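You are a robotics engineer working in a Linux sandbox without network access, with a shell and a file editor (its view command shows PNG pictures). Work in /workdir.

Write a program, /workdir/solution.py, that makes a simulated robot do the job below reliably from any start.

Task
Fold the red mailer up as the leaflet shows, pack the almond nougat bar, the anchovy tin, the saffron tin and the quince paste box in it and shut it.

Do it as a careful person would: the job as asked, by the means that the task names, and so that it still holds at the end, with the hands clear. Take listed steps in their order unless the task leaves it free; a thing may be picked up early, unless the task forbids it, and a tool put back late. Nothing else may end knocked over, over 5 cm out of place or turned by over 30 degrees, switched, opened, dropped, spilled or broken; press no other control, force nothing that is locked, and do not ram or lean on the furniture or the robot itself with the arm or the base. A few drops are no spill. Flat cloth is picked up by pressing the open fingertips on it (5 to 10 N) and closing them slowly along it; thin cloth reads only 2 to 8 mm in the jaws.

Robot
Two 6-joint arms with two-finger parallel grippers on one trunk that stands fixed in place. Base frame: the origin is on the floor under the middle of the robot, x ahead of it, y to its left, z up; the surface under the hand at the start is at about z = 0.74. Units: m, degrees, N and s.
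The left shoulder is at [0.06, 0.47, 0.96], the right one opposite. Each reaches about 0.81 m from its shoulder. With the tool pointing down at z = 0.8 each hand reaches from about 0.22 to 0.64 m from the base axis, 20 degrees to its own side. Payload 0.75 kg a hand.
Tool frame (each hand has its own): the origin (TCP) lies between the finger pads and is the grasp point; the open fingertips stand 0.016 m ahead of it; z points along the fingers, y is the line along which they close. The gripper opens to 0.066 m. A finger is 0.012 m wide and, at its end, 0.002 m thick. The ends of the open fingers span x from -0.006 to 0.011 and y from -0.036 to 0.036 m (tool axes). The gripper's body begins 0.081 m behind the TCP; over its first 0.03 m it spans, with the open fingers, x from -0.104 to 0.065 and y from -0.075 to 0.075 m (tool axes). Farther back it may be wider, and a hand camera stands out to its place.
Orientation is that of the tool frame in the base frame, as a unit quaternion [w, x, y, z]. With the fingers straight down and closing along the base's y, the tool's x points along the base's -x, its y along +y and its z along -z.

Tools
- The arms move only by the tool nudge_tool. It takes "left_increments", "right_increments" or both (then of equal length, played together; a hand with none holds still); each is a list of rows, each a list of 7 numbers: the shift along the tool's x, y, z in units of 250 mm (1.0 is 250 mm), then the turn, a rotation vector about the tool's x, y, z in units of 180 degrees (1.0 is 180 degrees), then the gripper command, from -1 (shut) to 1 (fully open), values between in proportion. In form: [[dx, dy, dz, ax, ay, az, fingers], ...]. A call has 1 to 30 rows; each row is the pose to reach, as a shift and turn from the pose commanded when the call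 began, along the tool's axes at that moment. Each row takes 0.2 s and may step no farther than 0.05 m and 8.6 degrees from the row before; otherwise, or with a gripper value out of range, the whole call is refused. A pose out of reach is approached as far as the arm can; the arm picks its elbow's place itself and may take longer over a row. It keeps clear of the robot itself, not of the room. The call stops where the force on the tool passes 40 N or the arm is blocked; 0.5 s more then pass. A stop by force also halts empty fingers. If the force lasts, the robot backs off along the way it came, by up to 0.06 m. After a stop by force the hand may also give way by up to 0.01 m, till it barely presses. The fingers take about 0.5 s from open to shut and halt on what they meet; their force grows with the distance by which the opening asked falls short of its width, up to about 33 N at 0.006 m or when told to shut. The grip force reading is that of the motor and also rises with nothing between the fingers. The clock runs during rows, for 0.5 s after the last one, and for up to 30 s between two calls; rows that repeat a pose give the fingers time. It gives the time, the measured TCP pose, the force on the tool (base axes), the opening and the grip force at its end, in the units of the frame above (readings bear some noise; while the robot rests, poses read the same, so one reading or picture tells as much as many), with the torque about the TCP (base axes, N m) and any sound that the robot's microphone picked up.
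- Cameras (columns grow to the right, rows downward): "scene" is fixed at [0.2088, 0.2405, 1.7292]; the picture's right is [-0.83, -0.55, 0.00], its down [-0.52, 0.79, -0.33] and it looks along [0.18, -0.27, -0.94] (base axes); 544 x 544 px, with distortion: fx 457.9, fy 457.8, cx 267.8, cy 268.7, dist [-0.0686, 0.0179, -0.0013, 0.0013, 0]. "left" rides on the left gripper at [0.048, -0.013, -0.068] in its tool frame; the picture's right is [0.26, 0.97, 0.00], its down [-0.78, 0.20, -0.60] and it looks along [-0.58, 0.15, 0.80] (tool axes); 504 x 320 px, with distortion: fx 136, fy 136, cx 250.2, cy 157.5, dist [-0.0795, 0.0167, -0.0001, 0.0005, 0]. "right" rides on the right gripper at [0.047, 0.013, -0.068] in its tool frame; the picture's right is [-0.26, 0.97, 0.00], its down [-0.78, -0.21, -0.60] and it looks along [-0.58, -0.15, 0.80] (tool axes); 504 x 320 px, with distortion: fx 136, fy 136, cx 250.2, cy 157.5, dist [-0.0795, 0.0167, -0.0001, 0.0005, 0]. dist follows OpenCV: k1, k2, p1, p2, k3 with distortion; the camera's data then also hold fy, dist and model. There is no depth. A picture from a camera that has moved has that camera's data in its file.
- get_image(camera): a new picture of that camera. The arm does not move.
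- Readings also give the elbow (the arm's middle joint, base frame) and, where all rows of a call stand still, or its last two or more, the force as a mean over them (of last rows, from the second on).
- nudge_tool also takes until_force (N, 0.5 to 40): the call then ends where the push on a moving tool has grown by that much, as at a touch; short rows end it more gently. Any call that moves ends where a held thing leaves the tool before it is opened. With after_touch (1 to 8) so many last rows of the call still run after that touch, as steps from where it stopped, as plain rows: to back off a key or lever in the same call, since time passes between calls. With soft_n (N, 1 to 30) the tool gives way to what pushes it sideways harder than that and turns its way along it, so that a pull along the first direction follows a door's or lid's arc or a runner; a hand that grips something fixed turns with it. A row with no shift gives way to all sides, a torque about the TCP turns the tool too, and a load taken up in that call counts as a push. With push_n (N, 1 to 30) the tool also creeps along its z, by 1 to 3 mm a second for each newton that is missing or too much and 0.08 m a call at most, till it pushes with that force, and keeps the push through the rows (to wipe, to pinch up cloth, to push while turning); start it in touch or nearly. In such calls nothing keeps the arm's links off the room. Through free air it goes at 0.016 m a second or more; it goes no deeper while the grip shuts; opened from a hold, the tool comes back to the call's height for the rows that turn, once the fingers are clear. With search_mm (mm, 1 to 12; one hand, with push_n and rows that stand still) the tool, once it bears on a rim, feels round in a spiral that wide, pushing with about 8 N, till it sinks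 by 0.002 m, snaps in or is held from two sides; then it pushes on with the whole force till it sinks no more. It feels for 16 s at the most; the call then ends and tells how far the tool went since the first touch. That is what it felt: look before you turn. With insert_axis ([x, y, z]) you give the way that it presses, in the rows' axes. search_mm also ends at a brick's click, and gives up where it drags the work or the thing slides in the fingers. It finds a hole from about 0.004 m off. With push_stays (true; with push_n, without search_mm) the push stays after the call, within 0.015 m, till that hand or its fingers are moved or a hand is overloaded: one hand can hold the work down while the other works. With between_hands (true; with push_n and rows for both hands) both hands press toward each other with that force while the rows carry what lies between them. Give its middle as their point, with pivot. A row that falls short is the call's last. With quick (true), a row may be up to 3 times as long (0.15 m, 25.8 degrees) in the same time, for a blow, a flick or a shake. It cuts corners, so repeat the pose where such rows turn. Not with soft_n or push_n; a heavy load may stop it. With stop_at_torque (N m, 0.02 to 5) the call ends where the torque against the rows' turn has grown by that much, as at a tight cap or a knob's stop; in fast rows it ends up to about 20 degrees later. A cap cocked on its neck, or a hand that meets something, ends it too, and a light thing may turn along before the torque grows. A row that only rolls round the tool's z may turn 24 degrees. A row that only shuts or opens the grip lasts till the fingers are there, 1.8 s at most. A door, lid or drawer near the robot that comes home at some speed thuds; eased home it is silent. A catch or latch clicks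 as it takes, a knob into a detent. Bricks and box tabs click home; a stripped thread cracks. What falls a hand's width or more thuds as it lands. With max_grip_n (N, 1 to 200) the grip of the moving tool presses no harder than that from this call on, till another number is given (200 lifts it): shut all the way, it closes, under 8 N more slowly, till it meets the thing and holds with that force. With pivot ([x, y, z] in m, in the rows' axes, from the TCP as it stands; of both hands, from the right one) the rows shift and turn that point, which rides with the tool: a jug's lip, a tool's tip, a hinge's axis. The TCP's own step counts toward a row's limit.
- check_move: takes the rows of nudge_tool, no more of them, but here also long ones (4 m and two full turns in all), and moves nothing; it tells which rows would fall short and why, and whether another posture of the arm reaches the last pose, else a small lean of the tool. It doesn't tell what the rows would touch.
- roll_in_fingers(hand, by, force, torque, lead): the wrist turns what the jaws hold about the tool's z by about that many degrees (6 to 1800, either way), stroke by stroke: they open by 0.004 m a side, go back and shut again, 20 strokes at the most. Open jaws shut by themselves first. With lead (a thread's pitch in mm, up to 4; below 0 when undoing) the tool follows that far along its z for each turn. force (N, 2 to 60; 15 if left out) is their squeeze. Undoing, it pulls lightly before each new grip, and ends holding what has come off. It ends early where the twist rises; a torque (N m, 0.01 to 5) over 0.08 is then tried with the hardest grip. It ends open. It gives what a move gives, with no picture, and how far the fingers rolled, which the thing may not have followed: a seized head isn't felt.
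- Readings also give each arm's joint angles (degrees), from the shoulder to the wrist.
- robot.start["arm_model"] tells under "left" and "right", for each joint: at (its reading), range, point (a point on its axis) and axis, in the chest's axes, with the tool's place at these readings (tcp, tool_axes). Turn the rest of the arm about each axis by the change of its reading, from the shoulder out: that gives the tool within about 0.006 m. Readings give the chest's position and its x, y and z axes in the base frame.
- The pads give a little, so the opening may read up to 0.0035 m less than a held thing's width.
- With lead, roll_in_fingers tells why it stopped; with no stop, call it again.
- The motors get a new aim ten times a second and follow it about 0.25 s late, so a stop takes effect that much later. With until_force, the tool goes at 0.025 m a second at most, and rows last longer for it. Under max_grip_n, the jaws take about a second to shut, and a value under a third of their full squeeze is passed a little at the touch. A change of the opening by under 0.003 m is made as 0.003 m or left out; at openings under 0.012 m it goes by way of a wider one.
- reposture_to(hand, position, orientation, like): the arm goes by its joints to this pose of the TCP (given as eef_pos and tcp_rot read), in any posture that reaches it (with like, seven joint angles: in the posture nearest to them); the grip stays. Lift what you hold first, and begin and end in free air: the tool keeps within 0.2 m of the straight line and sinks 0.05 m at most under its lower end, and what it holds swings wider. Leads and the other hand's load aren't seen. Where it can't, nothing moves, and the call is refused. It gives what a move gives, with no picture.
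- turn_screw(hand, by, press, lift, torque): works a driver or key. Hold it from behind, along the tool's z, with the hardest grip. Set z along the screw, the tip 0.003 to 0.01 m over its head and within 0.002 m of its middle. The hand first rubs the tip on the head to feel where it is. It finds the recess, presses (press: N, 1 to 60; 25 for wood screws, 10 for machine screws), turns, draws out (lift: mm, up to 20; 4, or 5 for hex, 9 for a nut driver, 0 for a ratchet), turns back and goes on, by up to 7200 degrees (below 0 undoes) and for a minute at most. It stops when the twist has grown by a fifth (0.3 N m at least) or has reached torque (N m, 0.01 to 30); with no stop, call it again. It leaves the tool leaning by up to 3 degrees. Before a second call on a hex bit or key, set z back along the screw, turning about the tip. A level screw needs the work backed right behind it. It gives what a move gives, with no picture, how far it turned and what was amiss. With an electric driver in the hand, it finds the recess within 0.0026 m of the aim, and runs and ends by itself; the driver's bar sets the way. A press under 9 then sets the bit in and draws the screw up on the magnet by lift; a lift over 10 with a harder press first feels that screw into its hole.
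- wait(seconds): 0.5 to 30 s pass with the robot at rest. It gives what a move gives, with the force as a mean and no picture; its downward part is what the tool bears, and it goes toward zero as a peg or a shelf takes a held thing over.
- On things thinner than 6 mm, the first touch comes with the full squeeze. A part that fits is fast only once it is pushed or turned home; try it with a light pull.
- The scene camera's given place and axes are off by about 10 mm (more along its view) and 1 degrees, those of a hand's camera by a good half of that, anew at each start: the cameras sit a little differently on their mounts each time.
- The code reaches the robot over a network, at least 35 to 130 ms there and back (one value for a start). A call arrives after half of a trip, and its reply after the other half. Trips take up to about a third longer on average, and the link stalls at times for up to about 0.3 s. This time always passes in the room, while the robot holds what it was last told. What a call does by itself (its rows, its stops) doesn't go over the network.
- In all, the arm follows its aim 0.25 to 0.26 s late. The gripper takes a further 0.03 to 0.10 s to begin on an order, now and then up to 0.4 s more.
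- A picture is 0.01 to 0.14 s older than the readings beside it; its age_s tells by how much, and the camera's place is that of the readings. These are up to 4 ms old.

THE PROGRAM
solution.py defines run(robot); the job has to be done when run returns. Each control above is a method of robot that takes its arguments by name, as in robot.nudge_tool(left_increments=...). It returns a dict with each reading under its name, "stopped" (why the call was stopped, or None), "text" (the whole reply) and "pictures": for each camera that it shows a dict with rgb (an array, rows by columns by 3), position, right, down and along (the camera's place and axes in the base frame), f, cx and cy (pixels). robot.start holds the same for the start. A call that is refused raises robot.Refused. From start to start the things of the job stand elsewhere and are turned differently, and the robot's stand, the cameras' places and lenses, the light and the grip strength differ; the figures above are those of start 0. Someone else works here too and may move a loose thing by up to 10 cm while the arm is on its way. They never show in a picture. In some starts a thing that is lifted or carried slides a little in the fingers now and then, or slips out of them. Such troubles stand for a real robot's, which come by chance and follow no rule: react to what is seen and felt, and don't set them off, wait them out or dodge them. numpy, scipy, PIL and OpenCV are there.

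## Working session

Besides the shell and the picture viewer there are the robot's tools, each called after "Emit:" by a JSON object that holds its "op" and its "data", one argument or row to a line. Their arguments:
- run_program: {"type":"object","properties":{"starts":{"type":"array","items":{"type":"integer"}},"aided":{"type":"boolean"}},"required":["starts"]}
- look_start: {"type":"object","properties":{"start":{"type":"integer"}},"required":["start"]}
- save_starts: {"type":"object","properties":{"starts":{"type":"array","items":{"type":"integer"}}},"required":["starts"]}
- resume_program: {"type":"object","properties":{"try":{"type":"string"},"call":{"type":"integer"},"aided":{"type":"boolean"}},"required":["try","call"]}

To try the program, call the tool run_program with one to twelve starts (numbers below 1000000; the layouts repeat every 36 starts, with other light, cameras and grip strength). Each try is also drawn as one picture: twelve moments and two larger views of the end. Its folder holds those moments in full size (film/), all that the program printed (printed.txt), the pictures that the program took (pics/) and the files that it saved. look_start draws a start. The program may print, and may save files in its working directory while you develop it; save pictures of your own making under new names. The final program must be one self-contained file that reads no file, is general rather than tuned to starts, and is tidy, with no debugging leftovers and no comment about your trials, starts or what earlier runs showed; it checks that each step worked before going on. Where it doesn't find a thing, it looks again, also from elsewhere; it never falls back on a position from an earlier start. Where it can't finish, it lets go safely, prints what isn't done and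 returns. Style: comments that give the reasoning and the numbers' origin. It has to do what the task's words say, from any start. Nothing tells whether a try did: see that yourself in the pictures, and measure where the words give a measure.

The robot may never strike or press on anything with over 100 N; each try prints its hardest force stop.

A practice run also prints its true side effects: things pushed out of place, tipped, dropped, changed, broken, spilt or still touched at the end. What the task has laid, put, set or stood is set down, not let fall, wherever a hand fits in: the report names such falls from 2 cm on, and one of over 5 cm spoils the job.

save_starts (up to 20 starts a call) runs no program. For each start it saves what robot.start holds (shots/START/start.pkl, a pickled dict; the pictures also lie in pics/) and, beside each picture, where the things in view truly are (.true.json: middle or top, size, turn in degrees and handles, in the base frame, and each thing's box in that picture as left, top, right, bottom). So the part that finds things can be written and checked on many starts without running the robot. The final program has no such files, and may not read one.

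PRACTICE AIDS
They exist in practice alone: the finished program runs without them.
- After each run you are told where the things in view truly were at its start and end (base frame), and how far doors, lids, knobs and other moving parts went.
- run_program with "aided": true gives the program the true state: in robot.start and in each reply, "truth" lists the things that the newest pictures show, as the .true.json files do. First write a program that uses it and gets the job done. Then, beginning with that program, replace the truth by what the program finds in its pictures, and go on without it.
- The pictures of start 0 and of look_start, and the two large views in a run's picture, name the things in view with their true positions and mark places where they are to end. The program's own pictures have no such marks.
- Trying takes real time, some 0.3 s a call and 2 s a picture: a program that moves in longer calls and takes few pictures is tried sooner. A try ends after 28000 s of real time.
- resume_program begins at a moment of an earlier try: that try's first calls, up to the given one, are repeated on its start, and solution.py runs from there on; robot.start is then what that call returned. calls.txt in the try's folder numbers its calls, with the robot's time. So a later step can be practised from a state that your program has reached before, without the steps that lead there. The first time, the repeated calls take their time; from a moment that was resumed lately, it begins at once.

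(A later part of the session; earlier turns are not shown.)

```bash
cd /workdir && cat p/10_math.py p/20_arm.py p/30_move.py
```

```text
import cv2
import numpy as np
from scipy import ndimage

TABLE = 0.74        # height of the table top (m), from the task sheet
CARD = 0.0026       # thickness of the mailer's board
MM = 0.001
X, Y, Z = np.eye(3)


class Failed(Exception):
    """A step that could not be made to work."""


def vec(*parts):
    return np.array(parts, float)


def unit(v):
    return np.asarray(v, float) / np.linalg.norm(v)


def rotation(v):
    """Matrix of a rotation vector (radians)."""
    return cv2.Rodrigues(np.asarray(v, float))[0]


def rotvec(R):
    return cv2.Rodrigues(np.ascontiguousarray(R))[0].ravel()


def about(axis, degrees):
    return rotation(unit(axis) * np.radians(degrees))


def squared_up(R):
    """The rotation nearest to a matrix of rounded readings."""
    u, _, v = np.linalg.svd(R)
    return u @ v


def from_quat(q):
    w, v = q[0], np.asarray(q[1:], float)
    return rotation(unit(v) * 2 * np.arctan2(np.linalg.norm(v), w))


def to_quat(R):
    v = rotvec(R)
    half = np.linalg.norm(v) / 2
    return [float(np.cos(half)), *map(float, unit(v) * np.sin(half))]


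def tool_frame(fingers, closing):
    """Tool orientation from the way the fingers point and (roughly) the line they close along."""
    z = unit(fingers)
    y = unit(closing - z * (z @ closing))
    return np.column_stack([np.cross(y, z), y, z])


def cosd(a):
    return np.cos(np.radians(a))


def sind(a):
    return np.sin(np.radians(a))


# ---------------------------------------------------------------- arms

JOINTS = [0, 1, 3, 4, 5, 6]     # the readings list a seventh joint that never turns
TIP = vec(0.0025, 0, 0.016)     # middle of the shut fingertips, tool axes
STIFFNESS = vec(50, 230, 200, 70, 37, 10)   # N m per radian, estimated from how far the joints give


class Arm:
    """Kinematics of one arm, and the errors of its readings.

    `errors` holds the 6 joints' zero offsets, the shift (3) and tilt (2) of the arm's foot,
    and the shift (3) and turn (3) of the hand camera on its mount."""

    def __init__(self, start, name):
        model, chest = start["arm_model"][name], np.array(start["chest position"])
        self.name = name
        self.zero = np.radians(np.array(model["at"])[JOINTS])
        self.limits = np.radians(np.array(model["range"])[JOINTS])
        self.points = np.array(model["point"])[JOINTS] + chest
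        self.axes = np.array([unit(model["axis"][i]) for i in JOINTS])
        self.tcp = np.array(model["tcp"]) + chest
        self.tool = squared_up(np.array(model["tool_axes"]).T)
        self.shoulder = self.points[1]
        self.errors = np.zeros(17)
        self.aim = self.joints(start)       # the readings that the arm is meant to have
        self.way = np.zeros(6)              # which way each joint last turned, -1 to 1
        self.commanded = self.read(start)   # the pose that nudge_tool's rows start from
        self.fingers = 1.0
        (p, R), view = self.commanded, View(start["pictures"][name])
        self.mount = R.T @ (view.eye - p), R.T @ view.R

    def read(self, reply):
        return np.array(reply[self.name + "_eef_pos"]), from_quat(reply[self.name + "_tcp_rot"])

    def chain(self, q):
        """TCP position and orientation, and a point and the axis of each joint."""
        R, t, points, axes = np.eye(3), np.zeros(3), [], []
        for point, axis, angle in zip(self.points, self.axes, q - self.zero):
            points.append(R @ point + t)
            axes.append(R @ axis)
            R = R @ rotation(axis * angle)
            t = points[-1] - R @ point
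        return R @ self.tcp + t, R @ self.tool, np.array(points), np.array(axes)

    def solve(self, p, R, q):
        """Joint angles near q that give this pose, or None."""
        for _ in range(80):
            at, turned, points, axes = self.chain(q)
            miss = np.r_[p - at, 0.3 * rotvec(R @ turned.T)]
            if np.linalg.norm(miss) < 2e-5:
                return q
            J = np.vstack([np.cross(axes, at - points).T, 0.3 * axes.T])
            step = J.T @ np.linalg.solve(J @ J.T + 1e-6 * np.eye(6), miss)
            q = q + step * min(1, 0.3 / np.abs(step).max())
        return None

    def joints(self, reply):
        """Joint angles, refined by the TCP reading, which has more digits."""
        q = np.radians(np.array(reply[self.name + "_joint angles"])[JOINTS])
        refined = self.solve(*self.read(reply), q)
        return q if refined is None else refined

    def pose(self, q, errors=None):
        """True TCP pose at these joint readings."""
        e = self.errors if errors is None else errors
        (p, R), tilt = self.chain(q + e[:6])[:2], rotation(vec(*e[9:11], 0))
        return self.points[0] + tilt @ (p - self.points[0]) + e[6:9], tilt @ R

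    def camera(self, q, errors=None):
        """True place and axes of the hand camera at these joint readings."""
        e = self.errors if errors is None else errors
        p, R = self.pose(q, e)
        return p + R @ (self.mount[0] + e[11:14]), R @ rotation(e[14:]) @ self.mount[1]

    def reach(self, p, R, q):
        """Joint readings near q at which the TCP truly has this pose, or None."""
        e, untilt = self.errors, rotation(-vec(*self.errors[9:11], 0))
        q = self.solve(self.points[0] + untilt @ (p - e[6:9] - self.points[0]), untilt @ R, q + e[:6])
        if q is None:
            return None
        q = q - e[:6]
        return q if ((q > self.limits[:, 0] + 0.03) & (q < self.limits[:, 1] - 0.02)).all() else None

    def command(self, q, way):
        """What to ask of the joints so that they come to rest at q, turning that way.

        They trail by their friction, which grows with the load, and droop under the links'
        weight. The figures are a fit to readings of free moves."""
        p, R, points, axes = self.chain(q)
        links = ((points[1] + points[2]) / 2, 7.8, 1), ((points[2] + points[4]) / 2, 10.8, 2), (p - 0.12 * R[:, 2], 9.8, 5)
        load = np.array([sum(-weight * np.cross(axes[i], middle - points[i])[2] for middle, weight, last in links if i <= last)
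                         for i in range(6)])
        friction = vec(0.26, 0.09, 0.31, 0.12, 0.08, 0.31) + vec(0, 0.07, 0.02, 0, 0.1, 0) * np.abs(load)
        return q + np.radians(way * friction - vec(0, 0.13, 0.12, 0.5, 0.4, 0) * load)

    def pressing(self, p, R, force):
        """The pose to aim for so that the soft joints press with this force (N) at the pose given."""
        q = self.posture(p, R)
        if q is None:
            raise Failed(f"the {self.name} hand can't reach {p.round(3)}")
        at, _, points, axes = self.chain(q)
        return self.pose(q + np.cross(axes, at + R @ TIP - points) @ force / STIFFNESS)

    def posture(self, p, R):
        """Joint readings for this true pose with the elbow up and the wrist bent down, or None."""
        wrist = p - 0.2 * R[:, 2] - self.shoulder
        q = np.radians(vec(0, 20, 90, 0, 60, 0))
        _, seed, points, axes = self.chain(q)
        ahead, rolls = points[4] - self.shoulder, np.sign(axes[5] @ seed[:, 2])
        q[0] = axes[0, 2] * (np.arctan2(wrist[1], wrist[0]) - np.arctan2(ahead[1], ahead[0]))
        turn = self.chain(q)[1].T @ R
        q[5] = rolls * np.arctan2(turn[1, 0] - turn[0, 1], turn[0, 0] + turn[1, 1])
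        q = self.solve(p, R, q)
        if q is None:
            return None
        if q[4] < 0 and abs(q[3]) > np.pi / 2:
            q = q * vec(1, 1, 1, 1, -1, 1) + vec(0, 0, 0, np.pi, 0, np.pi)
        return self.reach(p, R, (q + np.pi) % (2 * np.pi) - np.pi)

    def natural(self, p, tilt, roll=0.0, lean=0.0):
        """Orientation with the fingers tilted away from the shoulder, as reaches farthest."""
        out = unit((p - self.shoulder) * vec(1, 1, 0))
        side = np.cross(Z, out)
        return about(out, lean) @ tool_frame(out * sind(tilt) - Z * cosd(tilt), side) @ about(Z, roll)


class Mover:
    """Moves the hands through true poses, making up for the errors of the readings and for
    the joints' friction."""

    def __init__(self, robot):
        self.robot, self.reply = robot, robot.start
        self.left, self.right = Arm(robot.start, "left"), Arm(robot.start, "right")

    def where(self, arm):
        """True TCP pose, from the last readings."""
        return arm.pose(arm.joints(self.reply))

    def take_over(self, arm):
        """Command the pose that the arm has, since the readings don't tell the one commanded so far."""
        p, R = arm.commanded = arm.chain(arm.command(arm.aim, 0))[:2]
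        self.reply = self.robot.reposture_to(hand=arm.name, position=[float(v) for v in p], orientation=to_quat(R),
                                             like=[float(v) for v in np.insert(np.degrees(arm.aim), 2, 0)])

    def go(self, paths, step=0.04, turn=7.5, hold=1, **options):
        """Play way points (position, orientation, fingers; None keeps) for one hand or both.

        Returns False if the robot stopped on the way."""
        now = {arm: (*arm.pose(arm.aim), arm.fingers) for arm in paths}
        rows = {arm: [] for arm in paths}
        state = {arm: (arm.aim, arm.way) for arm in paths}
        for i in range(max(map(len, paths.values()))):
            goal = {arm: [old if new is None else new for old, new in zip(now[arm], path[min(i, len(path) - 1)])]
                    for arm, path in paths.items()}
            swing = {arm: rotvec(now[arm][1].T @ goal[arm][1]) for arm in paths}
            count = int(np.ceil(max(0.5, *(max(np.linalg.norm(goal[arm][0] - now[arm][0]) / step,
                                               np.degrees(np.linalg.norm(swing[arm])) / turn) for arm in paths))))
            for arm in paths:
                (p, R, _), (q, way) = now[arm], state[arm]
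                for part in np.arange(1, count + 1) / count:
                    at = p + (goal[arm][0] - p) * part
                    new = arm.reach(at, R @ rotation(swing[arm] * part), q)
                    if new is None:
                        raise Failed(f"the {arm.name} hand can't reach {at.round(3)}")
                    q, way = new, np.clip(way + (new - q) / np.radians(0.08), -1, 1)
                    rows[arm].append((arm.command(q, way), goal[arm][2]))
                state[arm] = q, way
            now = goal
        for arm in paths:
            arm.aim, arm.way = state[arm]
        return self.play({arm: part + part[-1:] * hold for arm, part in rows.items()}, **options)

    def travel(self, goals):
        """Turn the joints evenly to a pose for each hand: for long ways through free air."""
        ends = {arm: arm.posture(p, R) for arm, (p, R, _) in goals.items()}
        for arm, q in ends.items():
            if q is None:
                raise Failed(f"the {arm.name} hand can't reach {goals[arm][0].round(3)}")
        count = 1 + int(max((np.abs(q - arm.aim) / np.radians(vec(5, 5, 6, 7, 7, 7.5))).max() for arm, q in ends.items()))
        rows = {}
        for arm, q in ends.items():
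            arm.way = np.clip(arm.way + (q - arm.aim) / np.radians(0.08), -1, 1)
            fingers = arm.fingers if goals[arm][2] is None else goals[arm][2]
            rows[arm] = [(arm.command(arm.aim + (q - arm.aim) * min(1, i / count), arm.way), fingers)
                         for i in range(1, count + 2)]
            arm.aim = q
        return self.play(rows)

    def play(self, rows, **options):
        """Send rows of (joint command, fingers), split up to keep within nudge_tool's limits."""
        poses = {arm: [] for arm in rows}
        last = {arm: arm.commanded for arm in rows}
        for i in range(len(next(iter(rows.values())))):
            new = {arm: arm.chain(rows[arm][i][0])[:2] for arm in rows}
            swing = {arm: rotvec(last[arm][1].T @ new[arm][1]) for arm in rows}
            count = 1 + int(max(max(np.linalg.norm(new[arm][0] - last[arm][0]) / 0.049,
                                    np.degrees(np.linalg.norm(swing[arm])) / 8.5) for arm in rows))
            for arm in rows:
                p, R = last[arm]
                poses[arm] += [(p + (new[arm][0] - p) * part, R @ rotation(swing[arm] * part), rows[arm][i][1])
                               for part in np.arange(1, count + 1) / count]
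            last = new
        while any(poses.values()):
            # A row's turn is a rotation vector from the call's start, so it has to stay under 180 degrees.
            count = 30
            while any(np.trace(arm.commanded[1].T @ R) < -0.85 for arm in rows for _, R, _ in poses[arm][:count]):
                count -= 1
            increments = {}
            for arm in rows:
                (p0, R0), sent, poses[arm] = arm.commanded, poses[arm][:count], poses[arm][count:]
                increments[arm.name + "_increments"] = [
                    [float(v) for v in (*R0.T @ (p - p0) / 0.25, *rotvec(R0.T @ R) / np.pi, fingers)]
                    for p, R, fingers in sent]
                arm.commanded, arm.fingers = sent[-1][:2], sent[-1][2]
            self.reply = self.robot.nudge_tool(**increments, **options)
            if self.reply["stopped"] or "out of reach" in self.reply["text"]:
                for arm in rows:    # the robot now holds the pose where it stands
                    arm.commanded, arm.aim, arm.way = arm.read(self.reply), arm.joints(self.reply), np.zeros(6)
                return False
        return True
```

```bash
cd /workdir && cat p/40_mailer.py p/50_view.py
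```

```text
# ---------------------------------------------------------------- the mailer's shape
# Mailer axes: origin under the middle of its floor, x toward the lid, y left, z up.
# Outlines and creases are in mm, measured on the flat blank.

def mirrored(half):
    return half + [(x, -y) for x, y in half[::-1]]


def blank():
    """name: (parent, a point of the crease, direction from the crease into the panel, outline)"""
    panels = {
        "floor": (None, (0, 0), (1, 0), mirrored([(-59, 94.9), (-59, 98.3), (59, 98.3), (59, 94.9)])),
        "front": ("floor", (-59, 0), (-1, 0), mirrored([(-106.5, 3), (-109, 7.5), (-113, 10), (-116.2, 10.5),
                                                        (-116.2, 94.9), (-59, 94.9)])),
        "back": ("floor", (59, 0), (1, 0), mirrored([(59, 94.9), (116.2, 94.9), (117, 87.1)])),
        "lid": ("back", (117, 0), (1, 0), mirrored([(117, 87.1), (231, 87.1), (231.6, 81.7)])),
        "tuck": ("lid", (231.6, 0), (1, 0), mirrored([(231.6, 81.7), (265, 81.7), (272, 80.3), (277.5, 76.5),
                                                      (281.4, 70.6), (282.8, 63.7)])),
    }
    ear = [(61, 94.9), (61, 146), (65, 149.7), (97.8, 149.7), (111, 126), (114, 94.9)]
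    wing = [(119, 87.1), (124.5, 102.5), (135.3, 115.7), (150.5, 127), (167.4, 135.8), (207, 135.8), (223, 87.1)]
    for side, s in (("left", 1), ("right", -1)):
        for name, parent, crease, outline in (
                ("front ear", "front", 94.9, [(-x, y) for x, y in ear]),
                ("back ear", "back", 94.9, ear),
                ("wing", "lid", 87.1, wing),
                ("outer", "floor", 98.3, [(-59, 98.3), (-59, 156.3), (59, 156.3), (59, 98.3)]),
                ("rim", side + " outer", 156.3, [(-55.5, 156.3), (-55.3, 163), (55.3, 163), (55.5, 156.3)]),
                ("inner", side + " rim", 163, [(-55.3, 163), (-53.6, 218.7), (53.6, 218.7), (55.3, 163)])):
            panels[f"{side} {name}"] = parent, (0, s * crease), (0, s), [(x, s * y) for x, y in outline]
    return panels


PANELS = blank()
NAMES = list(PANELS)
GRID, GRID_ORIGIN = 0.25, vec(-125, -230)   # mm: cell and corner of the map of the blank


def panel_map():
    """Which panel (its number + 1) lies at each cell of the flat blank."""
    cells = np.zeros((1680, 1840), np.uint8)
    fill = lambda outline, value: cv2.fillPoly(
        cells, [np.round((np.array(outline) - GRID_ORIGIN)[:, ::-1] / GRID * 16).astype(np.int32)], value, shift=4)
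    for i, name in enumerate(NAMES):
        fill(PANELS[name][3], i + 1)
    for sx in (1, -1):
        for sy in (1, -1):      # the slots that the tabs click into
            fill([(sx * x, sy * y) for x, y in ((18.5, 88.9), (18.5, 93.7), (43, 93.7), (43, 88.9))], 0)
    return cells


PANEL_MAP = panel_map()


def panel_at(flat):
    cell = np.round((flat[..., :2] / MM - GRID_ORIGIN) / GRID).clip(0, vec(*PANEL_MAP.shape) - 1).astype(int)
    return PANEL_MAP[cell[..., 0], cell[..., 1]].astype(int) - 1


def edge_samples():
    """Points every 4 mm along the panels' outlines, their directions, and their panels."""
    points, directions, owners = [], [], []
    for i, name in enumerate(NAMES):
        outline = np.array([(x, y, 0) for x, y in PANELS[name][3]]) * MM
        for a, b in zip(outline, np.roll(outline, -1, 0)):
            count = int(np.linalg.norm(b - a) / (4 * MM))
            for part in (np.arange(count) + 0.5) / max(count, 1):
                point = a + (b - a) * part
                beside = panel_at(point + np.outer([1, -1], np.cross(unit(b - a), Z)) * 0.6 * MM)
                if beside.max() == i or beside.min() < 0:   # a crease is sampled once only
                    points.append(point)
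                    directions.append(unit(b - a))
                    owners.append(i)
    return np.array(points), np.array(directions), np.array(owners)


EDGE_POINTS, EDGE_DIRECTIONS, EDGE_OWNERS = edge_samples()


def carries(crease, panel):
    return panel is not None and (panel == crease or carries(crease, PANELS[panel][0]))


CARRIES = np.array([[carries(crease, panel) for crease in NAMES] for panel in NAMES])


class Mailer:
    """Where the mailer lies and how far each crease is folded (degrees, 0 is flat)."""

    def __init__(self, x, y, yaw):
        self.place = vec(x, y, yaw)
        self.folds = dict.fromkeys(NAMES[1:], 0.0)

    def copy(self, **folds):
        other = Mailer(*self.place)
        other.folds = {**self.folds, **folds}
        return other

    @property
    def axes(self):
        return about(Z, self.place[2])

    def point(self, x, y, z):
        """Base-frame position of a point given in mailer axes (mm)."""
        return vec(*self.place[:2], TABLE) + self.axes @ vec(x, y, z) * MM

    def frames(self):
        """For each panel: rotation and shift from the flat blank to the base frame, and its crease."""
        out = {"floor": (self.axes, self.point(0, 0, CARD / MM / 2), self.point(0, 0, 0), Z)}
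        for name in NAMES[1:]:
            parent, on, into, _ = PANELS[name]
            R, t = out[parent][:2]
            on, axis = vec(*on, 0) * MM, np.cross(vec(*into, 0), Z)
            turned = R @ about(axis, self.folds[name])
            out[name] = turned, t + R @ on - turned @ on, t + R @ on, R @ axis
        return [np.array(part) for part in zip(*out.values())]

    def cast(self, eye, rays):
        """What rays meet: 1 for a red face, 0 for a brown cut edge or nothing; and how far off."""
        red, depth = np.zeros(rays.shape[:-1]), np.full(rays.shape[:-1], np.inf)
        for i, (R, t) in enumerate(zip(*self.frames()[:2])):
            start, along = (eye - t) @ R, rays @ R
            slope = np.where(np.abs(along[..., 2]) < 1e-6, 1e-6, along[..., 2])
            for face, level in ((0, -1), (0, 0), (1, 1)):
                far = (level * np.sign(start[2]) * CARD / 2 - start[2]) / slope
                hit = (panel_at(start + along * far[..., None]) == i) & (far > 0) & (far < depth + face * 0.5 * MM)
                red[hit], depth[hit] = face, far[hit]
        return red, depth


# ---------------------------------------------------------------- seeing the mailer

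class View:
    """A picture and the pose of its camera (R: columns right, down, along; eye: its place)."""

    def __init__(self, picture):
        self.rgb = picture["rgb"]
        self.R = squared_up(np.column_stack([picture["right"], picture["down"], picture["along"]]))
        self.eye = np.array(picture["position"], float)
        self.lens = np.array([[picture["f"], 0, picture["cx"]], [0, picture["fy"], picture["cy"]], [0, 0, 1]])
        self.dist = np.array(picture["dist"], float)
        colour = cv2.GaussianBlur(self.rgb.astype(np.float32), (0, 0), 0.6) + 6
        r, g, b = np.moveaxis(colour, -1, 0)
        # Wood, greys and white have green halfway between red and blue; the board has far less.
        red = 3 * (r - 2 * g + b) / (r + g + b)
        bright = colour.max(-1)
        board = red[(red > 0.3) & (bright > 70)]
        self.red = np.clip(red / (np.median(board) if len(board) > 200 else 0.6), 0, 1)
        self.dark = (bright < 48) | ((bright < 85) & (self.red < 0.6) & (r - b < 0.25 * r))     # the grippers

    def project(self, points):
        local = (points - self.eye) @ self.R
        x, y = np.moveaxis(local[..., :2] / np.maximum(local[..., 2:], 1e-3), -1, 0)
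        k1, k2, p1, p2, _ = self.dist
        r2 = x * x + y * y
        radial = 1 + k1 * r2 + k2 * r2 * r2
        bent = np.stack([x * radial + 2 * p1 * x * y + p2 * (r2 + 2 * x * x),
                         y * radial + 2 * p2 * x * y + p1 * (r2 + 2 * y * y)], -1)
        return bent * self.lens.diagonal()[:2] + self.lens[:2, 2]

    def rays(self, pixels):
        flat = cv2.undistortPointsIter(pixels.reshape(-1, 1, 2).astype(float), self.lens, self.dist, None, None,
                                       (cv2.TERM_CRITERIA_COUNT, 12, 0)).reshape(pixels.shape)
        rays = np.concatenate([flat, np.ones_like(flat[..., :1])], -1) @ self.R.T
        return rays / np.linalg.norm(rays, axis=-1, keepdims=True)

    def inside(self, pixels, margin=0):
        return ((pixels >= margin) & (pixels <= vec(*self.red.shape[::-1]) - 1 - margin)).all(-1)

    def sample(self, image, pixels):
        return ndimage.map_coordinates(image.astype(np.float32), [pixels[..., 1], pixels[..., 0]], order=1, mode="nearest")

    def shift(self, twist):
        self.eye, self.R = self.eye + twist[:3], rotation(twist[3:]) @ self.R

    def match(self, mailer, reach):
        """Look for the mailer's edges up to `reach` pixels from where the model has them.

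        Across each edge the model's profile of redness is slid along the picture's. Gives, for
        the edges that should show, their panel, whether they were found, by how many pixels
        they are off, their place, and how their picture moves as that place does."""
        turns, shifts = mailer.frames()[:2]
        points = np.einsum("nij,nj->ni", turns[EDGE_OWNERS], EDGE_POINTS) + shifts[EDGE_OWNERS]
        pixels = self.project(points)
        keep = self.inside(pixels, 4) & ((points - self.eye) @ self.R[:, 2] > 0.02)
        points, pixels, owners = points[keep], pixels[keep], EDGE_OWNERS[keep]
        if not keep.any():
            return owners, np.zeros(0, bool), np.zeros(0), points, points
        moves = np.stack([self.project(points + axis * 1e-4) - pixels for axis in (X, Y, Z)], -1) / 1e-4
        along = np.einsum("nij,njk,nk->ni", moves, turns[owners], EDGE_DIRECTIONS[keep])
        across = along[:, ::-1] * vec(1, -1) / (np.linalg.norm(along, axis=1, keepdims=True) + 1e-9)
        line = lambda half: pixels[:, None] + across[:, None] * np.arange(-half, half + 0.01, 0.25)[:, None]
        red, depth = mailer.cast(self.eye, self.rays(line(4.5)))
        open_view = depth[:, 16:21].max(1) > np.linalg.norm(points - self.eye, axis=1) - 6 * MM
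        profile = ndimage.gaussian_filter1d(red, 3.6, axis=1, mode="nearest")
        slide = lambda image: np.lib.stride_tricks.sliding_window_view(self.sample(image, line(4.5 + reach)), 37, axis=1)
        cost = ((slide(self.red) - profile[:, None]) ** 2).mean(-1) / (profile.var(1, keepdims=True) + 0.004)
        offsets = np.linspace(-reach, reach, cost.shape[1])
        hidden = slide(self.dark).mean(-1) > 0.12
        best = (cost + hidden * 9 + 0.15 * (offsets / reach) ** 2).argmin(1).clip(1, len(offsets) - 2)
        before, least, after = (cost[np.arange(len(best)), best + i] for i in (-1, 0, 1))
        off = offsets[best] + (0.125 * (before - after) / np.maximum(before - 2 * least + after, 1e-6)).clip(-0.25, 0.25)
        found = (least < 0.55) & (least <= np.minimum(before, after) + 0.01) & ~hidden[np.arange(len(best)), best]
        shows = open_view & (np.ptp(profile, axis=1) > 0.45) & (found | ~hidden[:, len(offsets) // 2])
        return [part[shows] for part in (owners, found, off, points, np.einsum("ni,nij->nj", across, moves))]


def fit(mailer, views, place_spread, fold_spreads, reaches=(8, 5, 3, 2)):
    """Move the model and the cameras so that its edges meet those in the pictures.

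    place_spread (m, m, degrees), fold_spreads (degrees by crease) and each view's `spread`
    (m, radians) say how far each may be off beforehand. Returns, by panel, how many edge
    points should show and how many were met, and the information matrix of the unknowns."""
    free = [NAMES.index(name) for name in fold_spreads]
    spreads = np.r_[place_spread, list(fold_spreads.values()), np.concatenate([np.repeat(v.spread, 3) for v in views])]
    moved = np.zeros(len(spreads))
    for reach in reaches:
        _, _, pivots, axes = mailer.frames()
        rows, misses, shown, met = [], [], np.zeros(len(NAMES)), np.zeros(len(NAMES))
        for i, view in enumerate(views):
            owners, found, off, points, gains = view.match(mailer, reach)
            np.add.at(shown, owners, 1)
            np.add.at(met, owners[found & (np.abs(off) < 1.5)], 1)
            owners, off, points, gains = owners[found], off[found], points[found], gains[found]
            J = np.zeros((len(off), len(spreads)))
            J[:, :2] = gains[:, :2]
            for column, crease in enumerate([0] + free, 2):
                J[:, column] = (np.cross(axes[crease], points - pivots[crease]) * gains).sum(1) \
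                    * CARRIES[owners, crease] * np.pi / 180
            first = 3 + len(free) + 6 * i
            J[:, first:first + 6] = -np.c_[gains, np.cross(points - view.eye, gains)]
            rows.append(J * spreads)
            misses.append(off)
        J, miss, step = np.vstack(rows), np.concatenate(misses), np.zeros(len(spreads))
        for scale in np.geomspace(reach, max(0.5, reach / 6), 8):
            # Neighbouring points err together, so each counts as no better than a pixel.
            weights = 1 / (1 + ((miss - J @ step) / scale) ** 2) ** 2 / max(1, reach / 3) ** 2
            information = J.T @ (J * weights[:, None]) + np.eye(len(spreads))
            step = np.linalg.solve(information, J.T @ (miss * weights) - moved)
        moved += step
        step = step * spreads
        mailer.place += step[:3]
        for name, change in zip(fold_spreads, step[3:]):
            mailer.folds[name] += change
        for view, twist in zip(views, step[3 + len(free):].reshape(-1, 6)):
            view.shift(twist)
    return dict(zip(NAMES, shown)), dict(zip(NAMES, met)), information / np.outer(spreads + 1e-12, spreads + 1e-12)
```

```bash
cd /workdir && cat p/60_watch.py p/70_fold.py exp/f1.py mk.py src/dev.py src/dev3.py dry.py src/a2.py
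```

```text
class Watcher(Mover):
    """Keeps track of the mailer, and learns the arms' and cameras' errors from pictures of it."""

    def __init__(self, robot):
        super().__init__(robot)
        self.mailer = None
        self.scene = None       # place and axes of the scene camera, once fitted

    def view(self, arm=None):
        """A new picture from a hand, or from the scene camera."""
        name = arm.name if arm else "scene"
        view = View(self.robot.get_image(camera=name)["pictures"][name])
        if arm:
            view.eye, view.R = arm.camera(arm.joints(self.reply))
        elif self.scene:
            view.eye, view.R = self.scene
        view.spread = (0.0007, 0.003) if arm else (0.001, 0.002)
        return view

    def park(self, *arms):
        """Hands high and to their own sides, where they hide little."""
        places = {arm: vec(0.30, np.sign(arm.shoulder[1]) * 0.42, 1.0) for arm in arms}
        self.travel({arm: (p, arm.natural(p, 0), 1) for arm, p in places.items()})

    def find_blank(self, views):
        """Rough place of the flat blank: slide its shape over the red seen on the table's plane."""
        cell = 0.005
        xs, ys = np.arange(0, 0.85, cell), np.arange(-0.5, 0.75, cell)
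        plane = np.stack([*np.meshgrid(xs, ys, indexing="ij"), np.full((len(xs), len(ys)), TABLE)], -1)
        votes = np.zeros(plane.shape[:2], np.float32)
        for view in views:
            pixels = view.project(plane)
            seen = view.inside(pixels) & ((plane - view.eye) @ view.R[:, 2] > 0.05)
            votes += seen * (1 - view.sample(view.dark, pixels)) * (view.sample(view.red, pixels) - 0.3)
        span = np.arange(-60, 61) * cell
        around = np.stack([*np.meshgrid(span, span, indexing="ij"), np.zeros((121, 121))], -1)
        best = 0, None
        for yaw in range(-45, 46, 3):
            shape = (panel_at(around @ about(Z, yaw)) >= 0).astype(np.float32)
            score = cv2.filter2D(votes, -1, shape * 2 - cv2.dilate(shape, np.ones((9, 9))), borderType=cv2.BORDER_CONSTANT)
            i, j = np.unravel_index(score.argmax(), score.shape)
            best = max(best, (score[i, j] / shape.sum(), Mailer(xs[i], ys[j], yaw)), key=lambda pair: pair[0])
        return best[1] if best[0] > 0.2 else None

    def calibrate(self):
        """Picture the flat blank from varied postures, and fit each arm's errors to what is seen."""
        # Each shot: place over the blank (m), and the tool's tilt, roll and lean (degrees).
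        shots = {self.left: [(-0.02, 0, 0.20, 0, -40, 0), (-0.02, 0.10, 0.12, 10, 0, 20), (0, -0.08, 0.12, 20, -70, 0),
                             (0, 0, 0.14, 10, -90, -30), (0.03, 0.16, 0.10, -10, 10, -35), (0.06, 0.08, 0.11, -20, 90, 0),
                             (0.04, 0.10, 0.10, 0, 130, 25), (0, 0, 0.07, 0, 0, 0)],
                 self.right: [(0, -0.20, 0.20, 15, 0, 0), (0, -0.22, 0.12, 15, -120, 0), (0.03, -0.20, 0.10, 10, -40, 25),
                              (0.04, -0.25, 0.15, 5, 20, -25), (0.04, -0.16, 0.12, 20, 80, 0), (0, -0.14, 0.13, 25, 150, 0),
                              (0, -0.10, 0.08, 20, 0, 0)]}
        seen = []
        for arm, poses in shots.items():
            for x, y, z, tilt, roll, lean in poses:
                p = vec(max(self.mailer.place[0] + x, 0.3), self.mailer.place[1] + y, TABLE + z)
                self.travel({arm: (p, self.reachable(arm, p, tilt, roll, lean), 1)})
                view = self.view(arm)
                view.spread = 0.02, 0.06
                shown, met, information = fit(self.mailer, [view], (0, 0, 0), {}, (22, 15, 9, 5, 3, 2, 2))
                if sum(met.values()) > max(80, 0.45 * sum(shown.values())):
                    spread = np.linalg.inv(information[3:, 3:]) + np.diag([0.0005 ** 2] * 3 + [0.0015 ** 2] * 3)
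                    seen.append((arm, arm.joints(self.reply), view, np.linalg.cholesky(np.linalg.inv(spread)).T))
                    misfit = self.fit_errors(seen)
            self.park(arm)
        return len(seen) >= 12 and misfit < 2.5

    def fit_errors(self, seen):
        """Fit the arms' errors and the blank's place to the camera poses found. Returns the misfit."""
        arms, middle = (self.left, self.right), self.mailer.point(0, 0, 0)
        # Joints read up to some degrees wrong, and the cameras sit up to a centimetre off.
        spreads = np.r_[0.02, 0.02, 0.05, np.tile(np.repeat([0.02, 0.04, 0.002, 0.005, 0.008, 0.012], [3, 3, 3, 2, 3, 3]), 2)]

        def moved(view, x):
            turn = rotation(Z * x[2])
            return middle + vec(*x[:2], 0) + turn @ (view.eye - middle), turn @ view.R

        def misses(x):
            parts = [x / spreads]
            for arm, q, view, weights in seen:
                (eye, R), (true_eye, true_R) = arm.camera(q, x[3:].reshape(2, -1)[arms.index(arm)]), moved(view, x)
                parts.append(weights @ np.r_[eye - true_eye, rotvec(R @ true_R.T)])
            return np.concatenate(parts)

        x = np.r_[0, 0, 0, self.left.errors, self.right.errors]
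        for _ in range(2):
            miss = misses(x)
            J = np.column_stack([misses(x + step) - miss for step in np.eye(len(x)) * 1e-4]) / 1e-4
            x = x - np.linalg.lstsq(J, miss, rcond=None)[0]
        misfit = np.mean(misses(x)[len(x):] ** 2)
        self.left.errors, self.right.errors = x[3:].reshape(2, -1)
        self.mailer.place += vec(*x[:2], np.degrees(x[2]))
        for _, _, view, _ in seen:
            view.eye, view.R = moved(view, x)
        return misfit

    def reachable(self, arm, p, tilt, roll=0.0, lean=0.0, point=np.zeros(3)):
        """The natural orientation, tilted further if the tool's `point` can't reach p otherwise."""
        for more in range(0, 61, 4):
            R = arm.natural(p, tilt + more, roll, lean)
            q = arm.posture(p - R @ point - Z * 0.01, R)
            if q is not None and q[1] < arm.limits[1, 1] - 0.07:
                return R
        raise Failed(f"the {arm.name} hand can't reach {p.round(3)}")

    def settle_in(self):
        """Find the blank and calibrate on it; again if it has been moved meanwhile."""
        self.take_over(self.left)
        self.take_over(self.right)
        views = [View(picture) for picture in self.robot.start["pictures"].values()]
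        for _ in range(3):
            self.mailer = self.find_blank(views)
            self.park(self.right) if self.mailer else self.park(self.left, self.right)
            if self.mailer and self.calibrate():
                view = self.view()
                view.spread = 0.012, 0.018
                fit(self.mailer, [view], (0, 0, 0), {}, (14, 8, 5, 3, 2, 2))
                self.scene = view.eye, view.R
                return
            self.left.errors, self.right.errors = np.zeros((2, 17))
            views = [self.view(), self.view(self.left), self.view(self.right)]
        raise Failed("the flat mailer wasn't found")

    def look(self, arms, folds=None, spread=0.005):
        """Update the mailer from new pictures (None among `arms` is the scene camera)."""
        self.views = [self.view(arm) for arm in arms]
        self.shown, self.met, _ = fit(self.mailer, self.views, (spread, spread, spread * 400), folds or {},
                                      (14, 9, 6, 4, 2, 2))


# ---------------------------------------------------------------- folding

HALF_OPEN = 0.033


def pad(side, opening=2 * HALF_OPEN):
    """The end of one finger's pad, in tool axes."""
    return TIP + Y * side * opening / 2


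class Job(Watcher):

    def at(self, place, R, point, fingers=None):
        """Way point that puts the tool's `point` at `place` (mm), with both place and R in mailer axes."""
        R = self.mailer.axes @ R
        return self.mailer.point(*place) - R @ point, R, fingers

    def felt(self, arm, point):
        """Where the tool's `point` is, in mailer axes (mm)."""
        p, R = self.where(arm)
        return self.mailer.axes.T @ (p + R @ point - self.mailer.point(0, 0, 0)) / MM

    def rise(self, arm, height=0.13, fingers=None):
        p, R = arm.pose(arm.aim)
        self.go({arm: [(vec(*p[:2], max(p[2], TABLE + height)), R, fingers)]})

    def hold_down(self, arm, x, y, fingers=1, force=9, tilt=0, roll=0):
        """Press the fingertips on the board, so that it can't slide while the other hand works."""
        corner = TIP + X * 0.005 * cosd(roll)
        spot = self.mailer.point(x, y, CARD / MM)
        R = self.reachable(arm, spot, tilt, roll, point=corner)
        p = spot - R @ corner
        self.travel({arm: (p + Z * 0.09, R, fingers)})
        self.go({arm: [(p + Z * 0.012, R, None)]}, hold=0)
        self.go({arm: [(p + Z * 0.001, R, None), (*arm.pressing(p, R, -Z * force), None)]}, step=0.004)

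    def let_up(self, arm):
        p, R = self.where(arm)
        self.go({arm: [(p + Z * 0.008, R, None)]}, step=0.006, hold=0)
        self.rise(arm)
def edge(b,arm,edge,inward,radius,side,tilt=25):
    R=tool_frame(inward*sind(tilt)-Z*cosd(tilt),-side*inward); pt=pad(side)
    W=lambda d,z:b.at(edge+inward*d+Z*z,R,pt,1)
    b.travel({arm:W(-6,100)}); b.go({arm:[W(-6,25)]})
    b.look([arm]); truth(b,'hover')
    b.go({arm:[W(-5,6),W(-5,-1.5)]},step=.004); tip(b,arm,pt,'planted'); z0=b.felt(arm,pt)[2]
    b.go({arm:[W(-3,z0-1),W(6,z0)]},step=.002); tip(b,arm,pt,'pushed')
    return R,pt,W,z0
def main(b):
    b.settle_in(); truth(b,'cal'); L,Rr=b.left,b.right
    b.hold_down(Rr,35,-135); tip(b,Rr,TIP,'hold')
    R,pt,W,z0=edge(b,L,vec(78,149.7,0),-Y,55,1)
    for a in (10,20,30,40):
        b.go({L:[W(55-(55-6)*cosd(a),z0+49*sind(a))]},step=.004); tip(b,L,pt,f'a{a}'); peek(b,'left')
#!/usr/bin/env python3
"""mk.py exp/x.py [RUN CALL]: dev solution = p/*.py + dev hooks + experiment;  mk.py final: p/*.py only"""
import sys,glob,pickle
src=''.join(open(f).read() for f in sorted(glob.glob('/workdir/p/*.py')))
if sys.argv[1]!='final':
    src+='\n'+open('/workdir/src/dev.py').read()+'\nRESUME=%r\n'%(sys.argv[2:],)+open('/workdir/src/dev3.py').read()+open(sys.argv[1]).read()
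open('/workdir/solution.py','w').write(src)
import pickle, time, os, sys, traceback
np.set_printoptions(precision=4, suppress=True, linewidth=160)
class Spy:
    """logs every call; keeps the newest truth"""
    def __init__(s,robot):
        s.r=robot; s.start=robot.start; s.Refused=robot.Refused; s.log=[]; s.T={}; s.n=0; s.owner=None; s.seen={}
        s.note(robot.start,'start',{})
    def note(s,r,kind,kw):
        for t in r.get('truth') or []: s.T[t['name']]=t; s.seen[t['name']]=s.n
        s.log.append(dict(n=s.n,kind=kind,kw={k:v for k,v in kw.items() if 'incr' not in k},r={k:v for k,v in r.items() if k!='pictures'},T=dict(s.T),pics=r.get('pictures') or {},
            state=None))
    def snap(s):
        if s.owner is not None:
            try: s.log[-1]['state']=pickle.dumps(s.owner.dev_state())
            except Exception as e: print('snap',e)
    def __getattr__(s,k):
        f=getattr(s.r,k)
        def g(**kw):
            s.snap(); r=f(**kw); s.n+=1; s.note(r,k,kw)
            if r.get('stopped'): print('STOP',s.n,r['stopped'][:60])
            elif 'out of reach' in r.get('text',''): print('REACH',s.n,[(a,b) for a,b in r.items() if 'reach' in a])
            return r
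        return g
def dev_state(b):
    st={k:v for k,v in b.__dict__.items() if k not in('robot','reply','left','right','mailer','views')}
    return dict(st=st,left=b.left.__dict__,right=b.right.__dict__,mailer=b.mailer.__dict__ if b.mailer else None)
def dev_load(b,d):
    b.__dict__.update(d['st']); b.left.__dict__.update(d['left']); b.right.__dict__.update(d['right'])
    if d['mailer']: b.mailer=Mailer(0,0,0); b.mailer.__dict__.update(d['mailer'])
TN={'front':'front wall','back':'back wall','lid':'lid','tuck':'tuck flap'}
for sd in('left','right'):
    for k,v in(('front ear','front ear'),('back ear','back ear'),('wing','lid wing'),('outer','outer wall'),('rim','wall top'),('inner','inner wall')): TN[f'{sd} {k}']=f'{sd} {v}'
short=lambda n:''.join(w[0] for w in n.split()).upper() if ' ' in n else n
def truth(b,tag='',since=None):
    spy=b.robot; m=spy.T.get('red mailer'); since=spy.n-3 if since is None else since; out=[]
    for k,n in TN.items():
        t=spy.T.get('red mailer '+n); e=b.mailer.folds[k]
        if t and spy.seen['red mailer '+n]>=since and (abs(t['now'])>1.5 or abs(e)>1.5): out.append(f"{short(k)} {t['now']:.0f}/{e:.0f}")
    if m: print(f"#{spy.n} {tag}: box {m['centre']} yaw {m['yaw']+90:.0f} tilt {m['tilt']} est {b.mailer.place.round(3)}",', '.join(out))
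def tip(b,arm,pt,tag=''):
    m=b.mailer; p,R=b.where(arm); p2,R2=arm.pose(arm.aim); o=m.point(0,0,0)
    print(f'#{b.robot.n} {tag} at',(m.axes.T@(p+R@pt-o)/MM).round(1),'aim',(m.axes.T@(p2+R2@pt-o)/MM).round(1),'F',np.round(b.reply[arm.name+'_wrist_force']))
def peek(b,*cams):
    n=b.robot.n
    for c in cams: b.robot.get_image(camera=c)
    truth(b,'peek',n+1)
def run(robot):
    spy=Spy(robot); t0=time.time(); b=Job(spy); spy.owner=b; Job.dev_state=dev_state
    if RESUME:
        L=pickle.load(open(f'/workdir/runs/{RESUME[0]}/log.pkl','rb')); e=[x for x in L if x['n']==int(RESUME[1])][0]
        dev_load(b,pickle.loads(e['state'])); spy.n=e['n']; spy.T={**e['T'],**spy.T}; spy.seen={k:0 for k in spy.T}; spy.log[0]['n']=spy.n
        if 'left_eef_pos' not in b.reply: b.reply=[x['r'] for x in L if x['n']<=spy.n and 'left_eef_pos' in x['r']][-1]
    try: main(b)
    except SystemExit: pass
    except Exception: print(traceback.format_exc()[-700:])
    finally:
        spy.snap(); pickle.dump(spy.log,open('log.pkl','wb')); print('real',round(time.time()-t0))
#!/usr/bin/env python3
"""dry.py START...: run solution.py on a kinematic stand-in (catches reach errors and typos)"""
import sys,pickle,json,os,numpy as np
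sys.path.insert(0,'/workdir'); import solution as S
class Fake:
    class Refused(Exception): pass
    def __init__(s,n):
        s.start=pickle.load(open(f'/workdir/shots/{n}/start.pkl','rb')); T={}
        for c in('scene','left','right'):
            for t in json.load(open(f'/workdir/shots/{n}/pics/000_{c}.true.json'))['things']: T[t['name']]=t
        s.start['truth']=list(T.values()); s.r=dict(s.start); s.r['stopped']=None; s.r['text']=''; s.A={h:S.Arm(s.start,h) for h in('left','right')}; s.t=0
    def put(s,h,p,R,q=None):
        a=s.A[h]; q=a.solve(p,R,a.aim if q is None else q); a.aim=q; a.commanded=(p,R)
        s.r=dict(s.r); s.r[h+'_eef_pos']=list(p); s.r[h+'_tcp_rot']=S.to_quat(R); s.r[h+'_joint angles']=list(np.insert(np.degrees(q),2,0)); s.r['time']=s.t
    def nudge_tool(s,**k):
        for h in s.A:
            rows=k.get(h+'_increments')
            if rows:
                p,R=s.A[h].commanded; assert len(rows)<=30
                for r in rows: r=np.array(r); s.put(h,p+R@r[:3]*.25,R@S.rotation(r[3:6]*np.pi))
                n=len(rows); s.r[h+'_grip_width']=.033*(r[6]+1)
        s.t+=.2*n+.6; return s.r
    def reposture_to(s,hand,position,orientation,like=None):
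        s.t+=2; s.put(hand,np.array(position),S.from_quat(orientation),np.radians(like)[S.JOINTS]); return s.r
    def get_image(s,camera): return dict(pictures={camera:s.start['pictures'][camera]})
    def wait(s,seconds): s.t+=seconds; return s.r
os.chdir('/tmp')
for n in sys.argv[1:]:
    f=Fake(int(n)); m=[t for t in f.start["truth"] if t["name"]=="red mailer"][0]; S.Job.settle_in=lambda b:(setattr(b,"mailer",S.Mailer(*m["centre"][:2],m["yaw"]+90)),b.park(b.left,b.right)); S.Job.look=lambda *a,**k:None; S.run(f); print('start',n,'sim time',round(f.t))
import glob,pickle,os,sys,time,json
exec(''.join(open(f).read() for f in sorted(glob.glob('/workdir/p/*.py'))))
np.set_printoptions(precision=2, suppress=True, linewidth=170)
def LOG(run):
    if run=='.': run=sorted(os.listdir('/workdir/runs'))[-1]
    return pickle.load(open(f'/workdir/runs/{run}/log.pkl','rb'))
def sv(n,im): cv2.imwrite(f'/workdir/v/{n}.png',np.ascontiguousarray(im[:,:,::-1]))
def grid(ims,n):
    h=max(i.shape[0] for i in ims); w=max(i.shape[1] for i in ims)
    ims=[np.pad(i,((0,h-i.shape[0]),(0,w-i.shape[1]),(0,0))) for i in ims]
    while len(ims)%n: ims.append(ims[0]*0)
    return np.vstack([np.hstack(ims[i:i+n]) for i in range(0,len(ims),n)])
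def overlay(v,m,k=1.5,txt=''):
    im=cv2.resize(v.rgb,None,fx=k,fy=k,interpolation=cv2.INTER_CUBIC)
    o,f,off,P,g=v.match(m,2)
    for u,ok in zip(v.project(P),f&(abs(off)<1.5)): cv2.circle(im,tuple(((u+.5)*k-.5).round().astype(int)),1,(0,255,0) if ok else (0,0,255),-1)
    cv2.putText(im,txt,(4,16),0,.55,(255,255,0),2); return im
```

```bash
cd /workdir && python3 mk.py exp/f1.py && ls runs | tail -8 && cat pv.py
```

```text
012_start6
012_start7
013_start0
013_start12
013_start13
013_start24
013_start5
013_start6
#!/usr/bin/env python3
import sys; sys.path.insert(0,'/workdir/src')
from an import *
run=sorted(os.listdir('/workdir/runs'))[-1] if sys.argv[1]=='.' else sys.argv[1]
L=LOG(run); want=[int(a) for a in sys.argv[2:]]; ims=[]
for e in L[1:]:
    for c,p in e['pics'].items():
        if want and e['n'] not in want: continue
        im=p['rgb'].copy()
        if c=='scene':
            m=e['T'].get('red mailer'); u=proj(p,np.array(m['centre'])+A(0.03,0,.03)) if m else A(272,272)
            x=int(np.clip(u[0]-126,0,544-252)); y=int(np.clip(u[1]-80,0,544-160)); im=cv2.resize(im[y:y+160,x:x+252],None,fx=2,fy=2,interpolation=cv2.INTER_CUBIC)
        cv2.putText(im,f"{e['n']} {c}",(4,16),0,0.55,(255,255,0),2); ims.append(im)
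sv('a',grid(ims,3 if len(ims)!=4 else 2))
```

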